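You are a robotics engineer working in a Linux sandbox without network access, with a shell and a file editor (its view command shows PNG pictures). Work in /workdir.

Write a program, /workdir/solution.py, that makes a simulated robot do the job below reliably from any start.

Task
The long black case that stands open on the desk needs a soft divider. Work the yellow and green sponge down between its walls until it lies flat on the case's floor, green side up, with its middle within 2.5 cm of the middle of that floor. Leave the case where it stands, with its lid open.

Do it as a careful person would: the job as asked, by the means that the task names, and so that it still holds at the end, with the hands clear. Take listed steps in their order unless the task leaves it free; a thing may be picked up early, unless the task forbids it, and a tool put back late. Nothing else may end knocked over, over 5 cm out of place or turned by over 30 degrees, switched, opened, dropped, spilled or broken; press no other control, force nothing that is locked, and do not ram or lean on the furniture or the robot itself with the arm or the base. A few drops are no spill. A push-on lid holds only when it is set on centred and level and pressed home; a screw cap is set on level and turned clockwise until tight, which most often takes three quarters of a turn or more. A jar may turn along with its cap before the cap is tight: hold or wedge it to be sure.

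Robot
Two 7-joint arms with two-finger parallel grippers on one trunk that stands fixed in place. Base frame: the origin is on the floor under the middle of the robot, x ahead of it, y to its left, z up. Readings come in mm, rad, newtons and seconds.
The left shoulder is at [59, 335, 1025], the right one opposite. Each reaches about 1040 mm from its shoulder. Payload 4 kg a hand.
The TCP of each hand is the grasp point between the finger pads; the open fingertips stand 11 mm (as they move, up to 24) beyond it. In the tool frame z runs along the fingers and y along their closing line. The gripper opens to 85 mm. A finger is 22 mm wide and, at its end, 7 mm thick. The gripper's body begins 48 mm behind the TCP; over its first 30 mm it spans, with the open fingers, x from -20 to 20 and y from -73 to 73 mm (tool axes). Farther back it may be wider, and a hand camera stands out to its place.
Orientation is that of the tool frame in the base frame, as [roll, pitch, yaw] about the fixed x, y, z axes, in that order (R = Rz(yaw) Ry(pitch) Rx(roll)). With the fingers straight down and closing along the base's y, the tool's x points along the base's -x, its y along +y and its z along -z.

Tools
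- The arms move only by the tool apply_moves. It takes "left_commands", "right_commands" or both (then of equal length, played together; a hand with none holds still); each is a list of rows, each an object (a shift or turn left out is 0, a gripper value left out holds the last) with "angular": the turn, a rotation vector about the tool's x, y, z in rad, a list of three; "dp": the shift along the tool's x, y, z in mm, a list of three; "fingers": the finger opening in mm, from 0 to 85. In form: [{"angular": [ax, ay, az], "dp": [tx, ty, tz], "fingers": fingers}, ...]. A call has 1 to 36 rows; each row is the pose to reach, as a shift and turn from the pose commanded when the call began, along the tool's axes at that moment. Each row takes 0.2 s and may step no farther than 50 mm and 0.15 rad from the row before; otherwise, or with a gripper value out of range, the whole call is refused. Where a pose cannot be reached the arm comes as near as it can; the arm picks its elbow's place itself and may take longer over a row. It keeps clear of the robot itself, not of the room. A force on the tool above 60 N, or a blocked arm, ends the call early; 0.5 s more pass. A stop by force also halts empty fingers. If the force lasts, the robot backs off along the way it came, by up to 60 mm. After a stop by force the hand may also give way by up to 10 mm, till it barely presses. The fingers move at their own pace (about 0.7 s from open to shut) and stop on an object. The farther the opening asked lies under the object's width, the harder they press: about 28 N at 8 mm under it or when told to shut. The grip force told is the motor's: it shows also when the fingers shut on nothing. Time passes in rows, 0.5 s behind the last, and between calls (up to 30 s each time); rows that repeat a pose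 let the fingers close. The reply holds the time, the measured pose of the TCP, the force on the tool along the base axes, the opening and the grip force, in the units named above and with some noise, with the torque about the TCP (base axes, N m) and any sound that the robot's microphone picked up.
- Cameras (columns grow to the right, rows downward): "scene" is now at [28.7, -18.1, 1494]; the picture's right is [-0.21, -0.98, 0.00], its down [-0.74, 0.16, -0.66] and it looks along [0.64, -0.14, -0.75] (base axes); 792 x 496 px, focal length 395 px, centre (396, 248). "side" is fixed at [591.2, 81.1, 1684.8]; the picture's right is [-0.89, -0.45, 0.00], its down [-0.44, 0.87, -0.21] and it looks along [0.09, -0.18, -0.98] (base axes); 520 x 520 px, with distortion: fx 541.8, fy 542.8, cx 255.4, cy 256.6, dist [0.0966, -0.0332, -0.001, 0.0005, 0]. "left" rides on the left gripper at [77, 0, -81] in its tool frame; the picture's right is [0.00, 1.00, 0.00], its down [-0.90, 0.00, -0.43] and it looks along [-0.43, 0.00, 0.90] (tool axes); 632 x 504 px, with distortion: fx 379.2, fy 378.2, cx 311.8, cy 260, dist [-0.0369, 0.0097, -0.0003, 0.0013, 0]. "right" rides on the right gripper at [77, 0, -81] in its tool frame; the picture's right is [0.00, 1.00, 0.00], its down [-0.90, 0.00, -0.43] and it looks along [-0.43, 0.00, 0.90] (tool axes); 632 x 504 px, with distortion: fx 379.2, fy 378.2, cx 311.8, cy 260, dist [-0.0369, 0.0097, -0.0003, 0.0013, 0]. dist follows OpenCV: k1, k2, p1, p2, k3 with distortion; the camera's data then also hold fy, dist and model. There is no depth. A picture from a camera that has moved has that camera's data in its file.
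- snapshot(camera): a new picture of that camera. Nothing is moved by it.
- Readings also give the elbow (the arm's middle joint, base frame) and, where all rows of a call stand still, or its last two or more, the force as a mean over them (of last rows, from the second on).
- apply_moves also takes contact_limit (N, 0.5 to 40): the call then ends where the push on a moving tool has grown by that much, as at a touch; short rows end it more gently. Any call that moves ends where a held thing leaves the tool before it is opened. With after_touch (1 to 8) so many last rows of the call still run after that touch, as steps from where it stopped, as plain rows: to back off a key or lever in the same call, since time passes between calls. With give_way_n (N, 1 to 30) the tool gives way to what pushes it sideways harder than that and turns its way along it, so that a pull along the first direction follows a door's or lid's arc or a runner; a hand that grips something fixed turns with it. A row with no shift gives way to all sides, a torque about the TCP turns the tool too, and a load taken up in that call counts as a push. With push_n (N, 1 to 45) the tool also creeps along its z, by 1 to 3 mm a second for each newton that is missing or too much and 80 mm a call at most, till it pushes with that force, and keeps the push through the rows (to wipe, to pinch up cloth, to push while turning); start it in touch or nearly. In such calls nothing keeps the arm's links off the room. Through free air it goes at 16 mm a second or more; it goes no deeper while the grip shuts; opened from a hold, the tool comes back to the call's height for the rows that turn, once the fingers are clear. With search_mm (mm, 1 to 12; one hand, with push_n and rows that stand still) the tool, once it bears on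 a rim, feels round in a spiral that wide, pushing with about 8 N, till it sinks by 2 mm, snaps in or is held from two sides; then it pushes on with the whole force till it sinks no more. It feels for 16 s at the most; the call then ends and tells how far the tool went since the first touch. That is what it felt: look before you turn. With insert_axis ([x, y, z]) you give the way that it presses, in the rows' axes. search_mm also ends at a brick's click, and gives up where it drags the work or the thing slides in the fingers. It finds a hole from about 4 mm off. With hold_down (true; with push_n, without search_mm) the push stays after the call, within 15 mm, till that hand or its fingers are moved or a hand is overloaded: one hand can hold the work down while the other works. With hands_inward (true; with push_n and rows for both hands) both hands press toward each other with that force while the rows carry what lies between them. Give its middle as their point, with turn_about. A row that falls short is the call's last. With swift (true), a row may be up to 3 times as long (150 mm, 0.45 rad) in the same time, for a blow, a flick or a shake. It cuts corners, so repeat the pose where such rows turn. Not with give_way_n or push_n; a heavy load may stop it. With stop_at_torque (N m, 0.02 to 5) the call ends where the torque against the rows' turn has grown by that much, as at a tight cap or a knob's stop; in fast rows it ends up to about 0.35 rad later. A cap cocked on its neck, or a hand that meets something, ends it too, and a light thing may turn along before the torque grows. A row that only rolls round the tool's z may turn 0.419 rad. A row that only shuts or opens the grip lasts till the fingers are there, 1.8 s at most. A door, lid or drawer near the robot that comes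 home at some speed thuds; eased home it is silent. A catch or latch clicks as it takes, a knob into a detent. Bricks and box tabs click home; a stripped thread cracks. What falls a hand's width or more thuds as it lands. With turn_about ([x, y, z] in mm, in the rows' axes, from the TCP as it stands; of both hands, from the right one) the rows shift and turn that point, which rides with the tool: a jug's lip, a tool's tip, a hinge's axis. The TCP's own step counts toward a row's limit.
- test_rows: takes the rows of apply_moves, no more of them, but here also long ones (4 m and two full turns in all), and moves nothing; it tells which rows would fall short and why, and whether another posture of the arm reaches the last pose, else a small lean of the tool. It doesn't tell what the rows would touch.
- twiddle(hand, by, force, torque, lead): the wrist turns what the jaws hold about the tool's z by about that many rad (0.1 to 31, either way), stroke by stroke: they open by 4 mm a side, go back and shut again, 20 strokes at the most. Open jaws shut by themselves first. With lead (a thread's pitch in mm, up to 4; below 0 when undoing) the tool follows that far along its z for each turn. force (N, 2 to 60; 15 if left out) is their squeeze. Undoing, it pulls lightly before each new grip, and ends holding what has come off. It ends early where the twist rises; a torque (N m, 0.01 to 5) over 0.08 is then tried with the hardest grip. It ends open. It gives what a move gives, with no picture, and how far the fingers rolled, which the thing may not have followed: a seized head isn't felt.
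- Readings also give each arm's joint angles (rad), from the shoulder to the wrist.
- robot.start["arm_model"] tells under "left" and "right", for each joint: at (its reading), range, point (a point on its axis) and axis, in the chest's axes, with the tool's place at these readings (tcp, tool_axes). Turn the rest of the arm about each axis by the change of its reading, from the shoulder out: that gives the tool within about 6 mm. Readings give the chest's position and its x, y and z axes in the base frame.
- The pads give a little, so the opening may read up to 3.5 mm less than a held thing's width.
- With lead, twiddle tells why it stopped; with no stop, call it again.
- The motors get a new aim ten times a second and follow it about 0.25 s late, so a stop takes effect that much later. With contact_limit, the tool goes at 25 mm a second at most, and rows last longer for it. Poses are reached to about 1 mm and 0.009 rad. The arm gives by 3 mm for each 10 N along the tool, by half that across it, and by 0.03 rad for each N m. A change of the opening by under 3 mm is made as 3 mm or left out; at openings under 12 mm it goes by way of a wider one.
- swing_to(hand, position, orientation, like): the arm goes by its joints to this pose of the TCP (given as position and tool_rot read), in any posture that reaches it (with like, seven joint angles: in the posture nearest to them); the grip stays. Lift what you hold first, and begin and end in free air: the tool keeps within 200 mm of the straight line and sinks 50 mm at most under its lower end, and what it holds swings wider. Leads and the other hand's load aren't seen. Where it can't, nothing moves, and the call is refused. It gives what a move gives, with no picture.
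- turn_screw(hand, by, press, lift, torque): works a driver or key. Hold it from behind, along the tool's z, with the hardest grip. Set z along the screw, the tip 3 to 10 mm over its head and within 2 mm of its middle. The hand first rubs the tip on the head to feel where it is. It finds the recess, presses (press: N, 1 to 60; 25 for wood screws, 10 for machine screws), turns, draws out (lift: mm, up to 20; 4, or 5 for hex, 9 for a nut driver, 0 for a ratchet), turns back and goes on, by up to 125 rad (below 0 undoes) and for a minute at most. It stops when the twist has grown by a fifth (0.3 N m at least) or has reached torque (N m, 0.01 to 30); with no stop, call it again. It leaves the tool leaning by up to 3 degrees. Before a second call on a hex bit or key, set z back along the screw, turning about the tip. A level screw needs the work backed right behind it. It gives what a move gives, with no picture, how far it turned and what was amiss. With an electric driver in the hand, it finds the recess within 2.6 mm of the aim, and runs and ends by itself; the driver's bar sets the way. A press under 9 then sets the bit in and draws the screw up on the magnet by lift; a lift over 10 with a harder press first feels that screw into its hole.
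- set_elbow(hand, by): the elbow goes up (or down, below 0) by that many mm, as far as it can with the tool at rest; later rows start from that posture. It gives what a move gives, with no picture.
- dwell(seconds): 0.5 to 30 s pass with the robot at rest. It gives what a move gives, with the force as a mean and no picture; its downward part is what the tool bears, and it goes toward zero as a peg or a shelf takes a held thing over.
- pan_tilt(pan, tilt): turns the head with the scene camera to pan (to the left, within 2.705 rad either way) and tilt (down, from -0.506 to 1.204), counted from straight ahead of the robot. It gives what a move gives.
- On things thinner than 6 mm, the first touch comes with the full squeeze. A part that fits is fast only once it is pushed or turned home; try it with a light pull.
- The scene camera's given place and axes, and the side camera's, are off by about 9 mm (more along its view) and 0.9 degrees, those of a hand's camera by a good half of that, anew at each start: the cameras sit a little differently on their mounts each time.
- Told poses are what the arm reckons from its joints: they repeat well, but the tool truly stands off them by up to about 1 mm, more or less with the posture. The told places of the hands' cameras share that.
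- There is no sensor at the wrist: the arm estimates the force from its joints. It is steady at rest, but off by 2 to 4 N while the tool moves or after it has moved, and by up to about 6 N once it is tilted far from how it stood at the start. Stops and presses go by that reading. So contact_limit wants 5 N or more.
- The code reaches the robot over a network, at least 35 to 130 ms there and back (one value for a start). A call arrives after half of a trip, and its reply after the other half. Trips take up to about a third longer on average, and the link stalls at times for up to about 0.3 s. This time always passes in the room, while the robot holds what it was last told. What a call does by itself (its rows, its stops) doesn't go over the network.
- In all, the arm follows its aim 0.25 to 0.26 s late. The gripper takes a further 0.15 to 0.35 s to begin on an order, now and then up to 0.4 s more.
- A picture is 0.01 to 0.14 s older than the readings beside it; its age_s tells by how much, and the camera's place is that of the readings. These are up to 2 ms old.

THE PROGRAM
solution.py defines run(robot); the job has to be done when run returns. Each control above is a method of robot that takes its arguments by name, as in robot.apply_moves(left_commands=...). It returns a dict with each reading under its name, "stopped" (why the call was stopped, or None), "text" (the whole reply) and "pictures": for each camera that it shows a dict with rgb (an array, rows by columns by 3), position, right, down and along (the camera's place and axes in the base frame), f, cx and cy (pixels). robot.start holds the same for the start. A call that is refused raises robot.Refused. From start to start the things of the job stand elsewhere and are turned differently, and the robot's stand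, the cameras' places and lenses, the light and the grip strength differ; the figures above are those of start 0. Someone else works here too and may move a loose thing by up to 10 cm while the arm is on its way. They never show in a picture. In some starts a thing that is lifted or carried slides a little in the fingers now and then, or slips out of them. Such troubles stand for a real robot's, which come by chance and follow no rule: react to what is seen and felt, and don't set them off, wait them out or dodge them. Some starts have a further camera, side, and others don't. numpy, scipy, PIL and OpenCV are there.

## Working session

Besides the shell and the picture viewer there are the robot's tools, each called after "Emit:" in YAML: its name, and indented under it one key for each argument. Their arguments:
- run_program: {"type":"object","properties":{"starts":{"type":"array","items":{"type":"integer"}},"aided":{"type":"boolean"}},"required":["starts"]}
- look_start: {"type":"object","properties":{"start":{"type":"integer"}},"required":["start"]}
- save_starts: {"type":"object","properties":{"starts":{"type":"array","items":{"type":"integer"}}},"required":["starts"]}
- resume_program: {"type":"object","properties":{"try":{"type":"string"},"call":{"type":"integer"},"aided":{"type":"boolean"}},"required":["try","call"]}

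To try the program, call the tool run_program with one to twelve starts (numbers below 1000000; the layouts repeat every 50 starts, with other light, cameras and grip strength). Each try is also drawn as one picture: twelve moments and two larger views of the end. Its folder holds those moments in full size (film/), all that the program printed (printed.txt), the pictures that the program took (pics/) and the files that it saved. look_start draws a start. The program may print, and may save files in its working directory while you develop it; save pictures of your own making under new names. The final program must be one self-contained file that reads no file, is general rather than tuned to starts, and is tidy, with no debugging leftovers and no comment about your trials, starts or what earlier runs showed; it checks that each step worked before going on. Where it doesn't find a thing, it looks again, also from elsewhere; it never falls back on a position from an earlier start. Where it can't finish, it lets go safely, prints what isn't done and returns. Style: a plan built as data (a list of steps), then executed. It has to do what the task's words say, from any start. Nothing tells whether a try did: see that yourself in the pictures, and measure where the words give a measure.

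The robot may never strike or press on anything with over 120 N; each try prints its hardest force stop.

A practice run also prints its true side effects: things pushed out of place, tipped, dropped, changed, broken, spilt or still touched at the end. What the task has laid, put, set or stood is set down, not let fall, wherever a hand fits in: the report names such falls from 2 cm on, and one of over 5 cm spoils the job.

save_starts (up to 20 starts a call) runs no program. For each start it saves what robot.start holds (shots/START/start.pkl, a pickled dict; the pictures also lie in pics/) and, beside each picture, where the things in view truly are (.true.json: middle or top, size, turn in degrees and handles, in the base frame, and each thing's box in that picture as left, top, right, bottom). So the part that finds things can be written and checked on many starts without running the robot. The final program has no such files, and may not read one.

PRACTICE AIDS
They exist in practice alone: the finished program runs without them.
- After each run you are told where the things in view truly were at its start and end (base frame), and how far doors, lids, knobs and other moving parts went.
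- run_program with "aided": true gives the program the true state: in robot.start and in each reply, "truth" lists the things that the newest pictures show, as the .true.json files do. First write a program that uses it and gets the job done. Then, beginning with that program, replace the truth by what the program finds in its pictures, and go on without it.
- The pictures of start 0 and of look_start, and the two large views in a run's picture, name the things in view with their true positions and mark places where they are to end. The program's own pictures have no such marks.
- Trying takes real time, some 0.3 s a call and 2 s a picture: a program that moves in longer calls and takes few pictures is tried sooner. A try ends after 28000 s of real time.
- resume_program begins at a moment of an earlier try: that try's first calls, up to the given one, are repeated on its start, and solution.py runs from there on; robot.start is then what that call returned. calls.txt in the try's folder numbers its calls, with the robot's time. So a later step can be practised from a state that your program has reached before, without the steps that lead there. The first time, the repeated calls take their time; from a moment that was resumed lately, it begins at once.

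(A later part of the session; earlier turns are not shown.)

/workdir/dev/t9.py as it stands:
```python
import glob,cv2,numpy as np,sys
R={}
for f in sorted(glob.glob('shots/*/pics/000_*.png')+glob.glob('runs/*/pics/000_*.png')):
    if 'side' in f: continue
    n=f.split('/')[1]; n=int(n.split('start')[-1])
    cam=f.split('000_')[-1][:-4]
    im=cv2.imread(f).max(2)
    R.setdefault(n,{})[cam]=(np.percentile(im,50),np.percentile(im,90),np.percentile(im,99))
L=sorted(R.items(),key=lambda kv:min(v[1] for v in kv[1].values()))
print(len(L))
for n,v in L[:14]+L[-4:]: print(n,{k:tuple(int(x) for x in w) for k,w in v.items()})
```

Emit:
save_starts:
  starts: [5040,5041,5042,5043,5044,5045,5046,5047,5048,5049,86,136,186,236,286,336,386,436,486,536]

```text
shots/5040: start.pkl, pics/000_scene.true.json, pics/000_right.true.json, pics/000_left.true.json, pics/000_side.true.json
shots/5041: start.pkl, pics/000_scene.true.json, pics/000_right.true.json, pics/000_left.true.json, pics/000_side.true.json
shots/5042: start.pkl, pics/000_scene.true.json, pics/000_right.true.json, pics/000_left.true.json, pics/000_side.true.json
shots/5043: start.pkl, pics/000_scene.true.json, pics/000_right.true.json, pics/000_left.true.json, pics/000_side.true.json
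shots/5044: start.pkl, pics/000_scene.true.json, pics/000_right.true.json, pics/000_left.true.json, pics/000_side.true.json
shots/5045: start.pkl, pics/000_scene.true.json, pics/000_right.true.json, pics/000_left.true.json, pics/000_side.true.json
shots/5046: start.pkl, pics/000_scene.true.json, pics/000_right.true.json, pics/000_left.true.json, pics/000_side.true.json
shots/5047: start.pkl, pics/000_scene.true.json, pics/000_right.true.json, pics/000_left.true.json, pics/000_side.true.json
shots/5048: start.pkl, pics/000_scene.true.json, pics/000_right.true.json, pics/000_left.true.json, pics/000_side.true.json
shots/5049: start.pkl, pics/000_scene.true.json, pics/000_right.true.json, pics/000_left.true.json, pics/000_side.true.json
shots/86: start.pkl, pics/000_scene.true.json, pics/000_right.true.json, pics/000_left.true.json, pics/000_side.true.json
shots/136: start.pkl, pics/000_scene.true.json, pics/000_right.true.json, pics/000_left.true.json, pics/000_side.true.json
shots/186: start.pkl, pics/000_scene.true.json, pics/000_right.true.json, pics/000_left.true.json, pics/000_side.true.json
shots/236: start.pkl, pics/000_scene.true.json, pics/000_right.true.json, pics/000_left.true.json, pics/000_side.true.json
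shots/286: start.pkl, pics/000_scene.true.json, pics/000_right.true.json, pics/000_left.true.json, pics/000_side.true.json
shots/336: start.pkl, pics/000_scene.true.json, pics/000_right.true.json, pics/000_left.true.json, pics/000_side.true.json
shots/386: start.pkl, pics/000_scene.true.json, pics/000_right.true.json, pics/000_left.true.json, pics/000_side.true.json
shots/436: start.pkl, pics/000_scene.true.json, pics/000_right.true.json, pics/000_left.true.json, pics/000_side.true.json
shots/486: start.pkl, pics/000_scene.true.json, pics/000_right.true.json, pics/000_left.true.json, pics/000_side.true.json
shots/536: start.pkl, pics/000_scene.true.json, pics/000_right.true.json, pics/000_left.true.json, pics/000_side.true.json
```

```bash
cd /workdir && python dev/t9.py | sed -n '1,9p;16,19p'; python - <<'EOF'
import glob,cv2,numpy as np
R=[]
for f in sorted(glob.glob('/workdir/shots/*/pics/000_scene.png')):
    n=int(f.split('/')[3]); im=cv2.imread(f).astype(np.float32)
    g=im.mean(2); noise=np.median(np.abs(g-cv2.GaussianBlur(g,(0,0),1)))
    l=cv2.imread(f.replace('scene','left')).astype(np.float32); r=cv2.imread(f.replace('scene','right')).astype(np.float32)
    R.append((n,im.mean(),np.percentile(im.max(2),99),(l.max(2)>250).mean(),(r.max(2)>250).mean(),im[...,2].mean()/im[...,0].mean(),noise))
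for k,name in((2,'p99'),(3,'satL'),(4,'satR'),(5,'warm'),(6,'noise')):
    S=sorted(R,key=lambda r:r[k]); print(name,[(r[0],round(float(r[k]),2)) for r in S[:4]+S[-4:]])
EOF
```

```text
172
36 {'left': (16, 47, 66), 'right': (70, 157, 218), 'scene': (32, 106, 140)}
77718 {'left': (66, 180, 224), 'right': (68, 105, 209), 'scene': (46, 229, 255)}
168 {'left': (72, 179, 221), 'right': (70, 109, 220), 'scene': (56, 190, 255)}
130 {'left': (74, 192, 235), 'right': (71, 115, 216), 'scene': (49, 189, 249)}
118 {'left': (72, 199, 241), 'right': (72, 117, 210), 'scene': (65, 212, 255)}
1001 {'left': (62, 123, 252), 'right': (65, 139, 211), 'scene': (55, 167, 255)}
10 {'left': (70, 186, 227), 'right': (73, 126, 234), 'scene': (64, 222, 255)}
77710 {'left': (79, 215, 254), 'right': (78, 128, 248), 'scene': (59, 221, 255)}
47 {'left': (76, 195, 237), 'right': (72, 186, 241), 'scene': (77, 255, 255)}
18 {'left': (72, 189, 230), 'right': (71, 189, 247), 'scene': (60, 187, 252)}
65 {'left': (116, 255, 255), 'right': (69, 189, 237), 'scene': (57, 208, 255)}
5034 {'left': (87, 217, 255), 'right': (85, 192, 250), 'scene': (56, 254, 255)}
p99 [(1004, 170.0), (1016, 212.0), (77706, 223.0), (286, 226.0), (77717, 255.0), (77718, 255.0), (77719, 255.0), (9, 255.0)]
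satL [(1, 0.0), (1000, 0.0), (1003, 0.0), (1005, 0.0), (62, 0.03), (1009, 0.05), (51, 0.05), (65, 0.16)]
satR [(1004, 0.0), (1005, 0.0), (1006, 0.0), (1008, 0.0), (1011, 0.06), (77701, 0.06), (5026, 0.07), (58, 0.09)]
warm [(5035, 1.1), (5023, 1.11), (77707, 1.14), (1019, 1.16), (5048, 1.55), (1009, 1.58), (4, 1.66), (5028, 1.68)]
noise [(5031, 0.5), (1000, 0.5), (54, 0.51), (1010, 0.53), (5026, 1.51), (60, 1.56), (77717, 1.57), (5028, 1.59)]
```

```bash
cd /workdir && cat dev/p1.py dev/p2.py > solution.py && python -c "import solution" && (python -m pyflakes solution.py 2>/dev/null; awk 'length>112' solution.py; grep -n -i 'debug\|log\b\|open(' solution.py; diff dev/final_run027.py solution.py)
```

```text
331:        misfit = np.abs(np.log(np.sort(np.maximum(sides, 1))[::-1] / SPONGE[:2])).sum() + 1 - fill
34a35
> BRIGHT = 170.0                         # a picture whose highlights are darker than this is brightened
160c161,163
<         red, green, blue = cv2.split(cv2.GaussianBlur(picture["rgb"].astype(np.float32), (0, 0), 0.9))
---
>         rgb = picture["rgb"].astype(np.float32)
>         boost = max(1.0, BRIGHT / max(float(np.percentile(rgb.max(2), 95)), 20.0))
>         red, green, blue = cv2.split(cv2.GaussianBlur(boost * rgb, (0, 0), 0.9 * boost ** 0.3))
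166a170
>         self.ruddy = 1 - np.clip(leafy / 0.13, -1, 1)  # shows green against the desk in deep shadow too
242c246
<     found = rise.max(1) > {"wood": 0.15, "not_green": 0.15, "warmth": 0.6, "redness": 0.4}[layer]
---
>     found = rise.max(1) > {"warmth": 0.6, "redness": 0.4}.get(layer, 0.15)
246c250
< def fit_outline(views, solids, pose, free, passes, spacing, slack=1.5):
---
> def fit_outline(views, solids, pose, free, passes, spacing, slack):
304c308
< def fit_case(view, pose, free=(0, 1, 3)):
---
> def fit_case(view, pose, free=(0, 1, 3), slack=1.5):
306c310
<     return fit_outline([view], CASE_SOLIDS, pose, list(free), passes, 3)
---
>     return fit_outline([view], CASE_SOLIDS, pose, list(free), passes, 3, slack)
337,339c341,343
< def fit_sponge(views, pose, free=(0, 1, 3), reach=14, layer=GREEN):
<     passes = [("not_green", reach), ("not_green", reach / 2), ("not_green", 5), ("redness", 4)]
<     return fit_outline(views, [layer], pose, list(free), passes, 2, slack=2.5)
---
> def fit_sponge(views, pose, free=(0, 1, 3), reach=14, shape=GREEN, layer="not_green"):
>     passes = [(layer, reach), (layer, reach / 2), (layer, 5), ("redness", 4)]
>     return fit_outline(views, [shape], pose, list(free), passes, 2, 2.5)
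586c590
<     pose, support, _ = fit_case(view, job.case)
---
>     pose, support, _ = fit_case(view, job.case, slack=2.5)
598c602
<     seen, support, _ = fit_sponge([view], expected, (0, 1, 2, 3), 30, PINCHED)
---
>     seen, support, _ = fit_sponge([view], expected, (0, 1, 2, 3), 30, PINCHED, "ruddy")
```

Emit:
run_program:
  starts: [65,58,1004,5035,5028,5026,1009,1016,5023,5048,286,5049]

```text
start 65: the program ran to its end; ended at 127 s after 77 calls; force stops 0; side effects: none; picture: runs/031_start65/film.png
truly, at the start (base frame, mm): sponge middle [722.0, 99.0, 766.0]; microphone case inside top [750.0, -100.0, 755.0], turned -90.0 degrees; microphone case middle [750.0, -100.0, 776.0], turned -90.0 degrees; microphone case lid middle [825.0, -100.0, 848.0], turned to 115.0 degrees (shut 0.0, open 115.0)
truly, at the end (base frame, mm): sponge middle [748.0, -98.0, 771.0]; microphone case inside top [748.0, -100.0, 755.0], turned -90.0 degrees; microphone case middle [748.0, -100.0, 776.0], turned -90.0 degrees; microphone case lid middle [823.0, -100.0, 848.0], turned to 115.0 degrees (shut 0.0, open 115.0)
truly, parts that move: microphone case lid turns from 0 (shut) to 115 (open) degrees: 115 at the start, 115 to 115 on the way, 115 at the end; tape stop key slides from 0 (shut) to 4 (open) mm: -0 at the start, -0 to -0 on the way, -0 at the end
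The sponge lies flat across the case, 3 mm from the middle of its floor.

start 58: the program ran to its end; ended at 121 s after 73 calls; force stops 0; side effects: none; picture: runs/031_start58/film.png
truly, at the start (base frame, mm): sponge middle [715.0, 182.0, 766.0]; microphone case inside top [750.0, -50.0, 755.0], turned -90.0 degrees; microphone case middle [750.0, -50.0, 776.0], turned -90.0 degrees; microphone case lid middle [825.0, -50.0, 848.0], turned to 115.0 degrees (shut 0.0, open 115.0)
truly, at the end (base frame, mm): sponge middle [747.0, -51.0, 771.0]; microphone case inside top [747.0, -50.0, 755.0], turned -90.0 degrees; microfibre cloth middle [820.0, -549.0, 753.0], its own corners [[655.0, -380.0, 753.0], [653.0, -703.0, 754.0], [976.0, -712.0, 753.0], [978.0, -389.0, 755.0]], 100% lying open
truly, parts that move: microphone case lid turns from 0 (shut) to 115 (open) degrees: 115 at the start, 115 to 115 on the way, 115 at the end; tape stop key slides from 0 (shut) to 4 (open) mm: -0 at the start, -0 to -0 on the way, -0 at the end
The sponge lies flat across the case, 3 mm from the middle of its floor.

start 1004: the program ran to its end; ended at 118 s after 71 calls; force stops 0; side effects: none; picture: runs/031_start1004/film.png
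truly, at the start (base frame, mm): sponge middle [750.0, 111.0, 766.0]; microphone case inside top [750.0, -100.0, 755.0], turned -90.0 degrees; microphone case middle [750.0, -100.0, 776.0], turned -90.0 degrees; microphone case lid middle [825.0, -100.0, 848.0], turned to 115.0 degrees (shut 0.0, open 115.0)
truly, at the end (base frame, mm): sponge middle [748.0, -100.0, 771.0]; microphone case inside top [748.0, -100.0, 755.0], turned -90.0 degrees; microphone case middle [748.0, -100.0, 776.0], turned -90.0 degrees; microphone case lid middle [822.0, -100.0, 848.0], turned to 115.0 degrees (shut 0.0, open 115.0)
truly, parts that move: microphone case lid turns from 0 (shut) to 115 (open) degrees: 115 at the start, 115 to 115 on the way, 115 at the end; tape stop key slides from 0 (shut) to 4 (open) mm: -0 at the start, -0 to -0 on the way, -0 at the end
The sponge lies flat across the case, 2 mm from the middle of its floor.

start 5035: the program ran to its end; ended at 178 s after 107 calls; force stops 0; side effects: none; picture: runs/031_start5035/film.png
truly, at the start (base frame, mm): sponge middle [828.0, 74.0, 766.0]; microphone case inside top [850.0, -100.0, 755.0], turned -90.0 degrees
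truly, at the end (base frame, mm): sponge middle [847.0, -100.0, 771.0]; microphone case inside top [847.0, -100.0, 755.0], turned -90.0 degrees
truly, parts that move: microphone case lid turns from 0 (shut) to 115 (open) degrees: 115 at the start, 115 to 115 on the way, 115 at the end; tape stop key slides from 0 (shut) to 4 (open) mm: -0 at the start, -0 to -0 on the way, -0 at the end
The sponge lies flat across the case, 2 mm from the middle of its floor.

start 5028: the program ran to its end; ended at 156 s after 98 calls; force stops 0; side effects: none; picture: runs/031_start5028/film.png
truly, at the start (base frame, mm): sponge middle [743.0, 57.0, 766.0]; microphone case inside top [750.0, -100.0, 755.0], turned -90.0 degrees; microphone case middle [750.0, -100.0, 776.0], turned -90.0 degrees; microphone case lid middle [825.0, -100.0, 848.0], turned to 115.0 degrees (shut 0.0, open 115.0)
truly, at the end (base frame, mm): sponge middle [748.0, -99.0, 771.0]; microphone case inside top [748.0, -100.0, 755.0], turned -90.0 degrees; microphone case middle [748.0, -100.0, 776.0], turned -90.0 degrees; microphone case lid middle [823.0, -100.0, 848.0], turned to 115.0 degrees (shut 0.0, open 115.0)
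truly, parts that move: microphone case lid turns from 0 (shut) to 115 (open) degrees: 115 at the start, 115 to 115 on the way, 115 at the end; tape stop key slides from 0 (shut) to 4 (open) mm: -0 at the start, -0 to -0 on the way, -0 at the end; headphone level knob turns from 0 (shut) to 270 (open) degrees: 0 at the start, 0 to 0 on the way, 0 at the end
The sponge lies flat across the case, 1 mm from the middle of its floor.

start 5026: the program ran to its end; ended at 107 s after 68 calls; force stops 0; side effects: none; picture: runs/031_start5026/film.png
truly, at the start (base frame, mm): sponge middle [819.0, 32.0, 766.0]; microphone case inside top [800.0, -150.0, 755.0], turned -90.0 degrees
truly, at the end (base frame, mm): sponge middle [798.0, -150.0, 771.0]; microphone case inside top [798.0, -150.0, 755.0], turned -90.0 degrees; microphone case middle [798.0, -150.0, 776.0], turned -90.0 degrees; microphone case lid middle [873.0, -150.0, 848.0], turned to 115.0 degrees (shut 0.0, open 115.0)
truly, parts that move: microphone case lid turns from 0 (shut) to 115 (open) degrees: 115 at the start, 115 to 115 on the way, 115 at the end; tape stop key slides from 0 (shut) to 4 (open) mm: -0 at the start, -0 to -0 on the way, -0 at the end
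The sponge lies flat across the case, 2 mm from the middle of its floor.

start 1009: the program ran to its end; ended at 115 s after 72 calls; force stops 0; side effects: none; picture: runs/031_start1009/film.png
truly, at the start (base frame, mm): sponge middle [728.0, 130.0, 766.0]; microphone case inside top [750.0, -50.0, 755.0], turned -90.0 degrees; microphone case middle [750.0, -50.0, 776.0], turned -90.0 degrees; microphone case lid middle [825.0, -50.0, 848.0], turned to 115.0 degrees (shut 0.0, open 115.0)
truly, at the end (base frame, mm): sponge middle [748.0, -49.0, 771.0]; microphone case inside top [748.0, -50.0, 755.0], turned -90.0 degrees; microfibre cloth middle [820.0, -549.0, 753.0], its own corners [[655.0, -380.0, 753.0], [653.0, -703.0, 754.0], [976.0, -712.0, 753.0], [978.0, -389.0, 755.0]], 100% lying open
truly, parts that move: microphone case lid turns from 0 (shut) to 115 (open) degrees: 115 at the start, 115 to 115 on the way, 115 at the end; tape stop key slides from 0 (shut) to 4 (open) mm: -0 at the start, -0 to -0 on the way, -0 at the end
The sponge lies flat across the case, 2 mm from the middle of its floor.

start 1016: the program ran to its end; ended at 122 s after 72 calls; force stops 0; side effects: none; picture: runs/031_start1016/film.png
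truly, at the start (base frame, mm): sponge middle [739.0, 118.0, 766.0]; microphone case inside top [750.0, -100.0, 755.0], turned -90.0 degrees; microphone case middle [750.0, -100.0, 776.0], turned -90.0 degrees; microphone case lid middle [825.0, -100.0, 848.0], turned to 115.0 degrees (shut 0.0, open 115.0)
truly, at the end (base frame, mm): sponge middle [748.0, -98.0, 771.0]; microphone case inside top [749.0, -100.0, 755.0], turned -90.0 degrees; microphone case middle [749.0, -100.0, 776.0], turned -90.0 degrees; microphone case lid middle [823.0, -100.0, 848.0], turned to 115.0 degrees (shut 0.0, open 115.0)
truly, parts that move: microphone case lid turns from 0 (shut) to 115 (open) degrees: 115 at the start, 115 to 115 on the way, 115 at the end; tape stop key slides from 0 (shut) to 4 (open) mm: -0 at the start, -0 to -0 on the way, -0 at the end
The sponge lies flat across the case, 3 mm from the middle of its floor.

start 5023: the program ran to its end; ended at 112 s after 71 calls; force stops 0; side effects: none; picture: runs/031_start5023/film.png
truly, at the start (base frame, mm): sponge middle [854.0, 101.0, 766.0]; microphone case inside top [850.0, -150.0, 755.0], turned -90.0 degrees
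truly, at the end (base frame, mm): sponge middle [850.0, -149.0, 772.0]; microphone case inside top [850.0, -150.0, 755.0], turned -90.0 degrees
truly, parts that move: microphone case lid turns from 0 (shut) to 115 (open) degrees: 115 at the start, 115 to 115 on the way, 115 at the end; tape stop key slides from 0 (shut) to 4 (open) mm: -0 at the start, -0 to -0 on the way, -0 at the end; tape play key slides from 0 (shut) to 4 (open) mm: -0 at the start, -0 to -0 on the way, -0 at the end
The sponge lies flat across the case, 3 mm from the middle of its floor.

start 5048: the program ran to its end; ended at 112 s after 67 calls; force stops 0; side effects: none; picture: runs/031_start5048/film.png
truly, at the start (base frame, mm): sponge middle [767.0, 76.0, 766.0]; microphone case inside top [800.0, -100.0, 755.0], turned -90.0 degrees
truly, at the end (base frame, mm): sponge middle [798.0, -100.0, 771.0]; microphone case inside top [798.0, -100.0, 755.0], turned -90.0 degrees
truly, parts that move: microphone case lid turns from 0 (shut) to 115 (open) degrees: 115 at the start, 115 to 115 on the way, 115 at the end; tape stop key slides from 0 (shut) to 4 (open) mm: -0 at the start, -0 to -0 on the way, -0 at the end
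The sponge lies flat across the case, 2 mm from the middle of its floor.

start 286: the program ran to its end; ended at 118 s after 73 calls; force stops 0; side effects: none; picture: runs/031_start286/film.png
truly, at the start (base frame, mm): sponge middle [770.0, 103.0, 766.0]; microphone case inside top [750.0, -100.0, 755.0], turned -90.0 degrees; microphone case middle [750.0, -100.0, 776.0], turned -90.0 degrees; microphone case lid middle [825.0, -100.0, 848.0], turned to 115.0 degrees (shut 0.0, open 115.0)
truly, at the end (base frame, mm): sponge middle [748.0, -100.0, 771.0]; microphone case inside top [748.0, -100.0, 755.0], turned -90.0 degrees; microphone case middle [748.0, -100.0, 776.0], turned -90.0 degrees; microphone case lid middle [823.0, -100.0, 848.0], turned to 115.0 degrees (shut 0.0, open 115.0)
truly, parts that move: microphone case lid turns from 0 (shut) to 115 (open) degrees: 115 at the start, 115 to 115 on the way, 115 at the end; tape stop key slides from 0 (shut) to 4 (open) mm: -0 at the start, -0 to -0 on the way, -0 at the end
The sponge lies flat across the case, 2 mm from the middle of its floor.

start 5049: the program ran to its end; ended at 124 s after 76 calls; force stops 0; side effects: none; picture: runs/031_start5049/film.png
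truly, at the start (base frame, mm): sponge middle [890.0, 137.0, 766.0]; microphone case inside top [850.0, -100.0, 755.0], turned -90.0 degrees; microphone case middle [850.0, -100.0, 776.0], turned -90.0 degrees
truly, at the end (base frame, mm): sponge middle [846.0, -101.0, 771.0]; microphone case inside top [846.0, -100.0, 755.0], turned -91.0 degrees
truly, parts that move: microphone case lid turns from 0 (shut) to 115 (open) degrees: 115 at the start, 115 to 115 on the way, 115 at the end; tape stop key slides from 0 (shut) to 4 (open) mm: -0 at the start, -0 to -0 on the way, -0 at the end; tape play key slides from 0 (shut) to 4 (open) mm: -0 at the start, -0 to -0 on the way, -0 at the end; tape rewind key slides from 0 (shut) to 4 (open) mm: -0 at the start, -0 to -0 on the way, -0 at the end
The sponge lies flat across the case, 3 mm from the middle of its floor.
```

```bash
cd /workdir && cat dev/p1.py dev/p2.py | cmp - solution.py && echo "solution.py = clean build" && cp solution.py dev/final_run031.py && python -c "import solution" && ls runs | grep -c '^031_' && cat runs/031_*/printed.txt | sort | uniq -c && python - <<'EOF'
import glob,cv2,numpy as np
tiles=[]
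for d in sorted(glob.glob('runs/031_*')):
    f=sorted(p for p in glob.glob(d+'/pics/*.png') if 'left' in p or 'right' in p)[-2]
    im=cv2.resize(cv2.imread(f)[40:400],None,fx=.7,fy=.7,interpolation=cv2.INTER_AREA)
    cv2.putText(im,d.split('start')[1],(6,22),0,.7,(255,255,255),2); tiles.append(im)
cv2.imwrite('/tmp/m.png',np.vstack([np.hstack(tiles[i:i+4]) for i in range(0,12,4)]))
EOF
```

```text
solution.py = clean build
12
      1 The sponge lies flat across the case, 1 mm from the middle of its floor.
      6 The sponge lies flat across the case, 2 mm from the middle of its floor.
      5 The sponge lies flat across the case, 3 mm from the middle of its floor.
```

View /tmp/m.png

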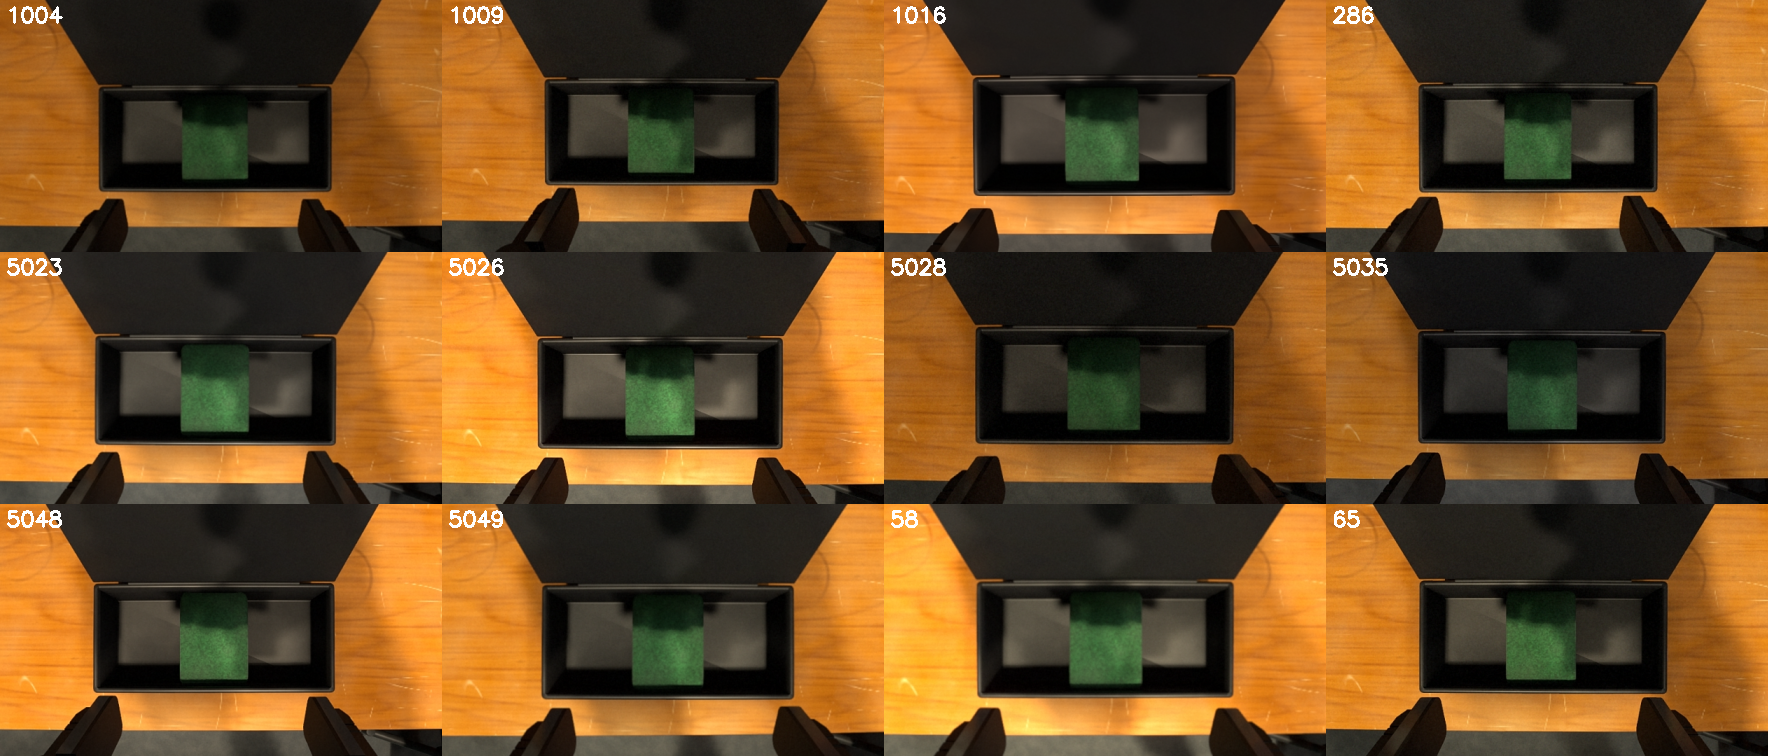

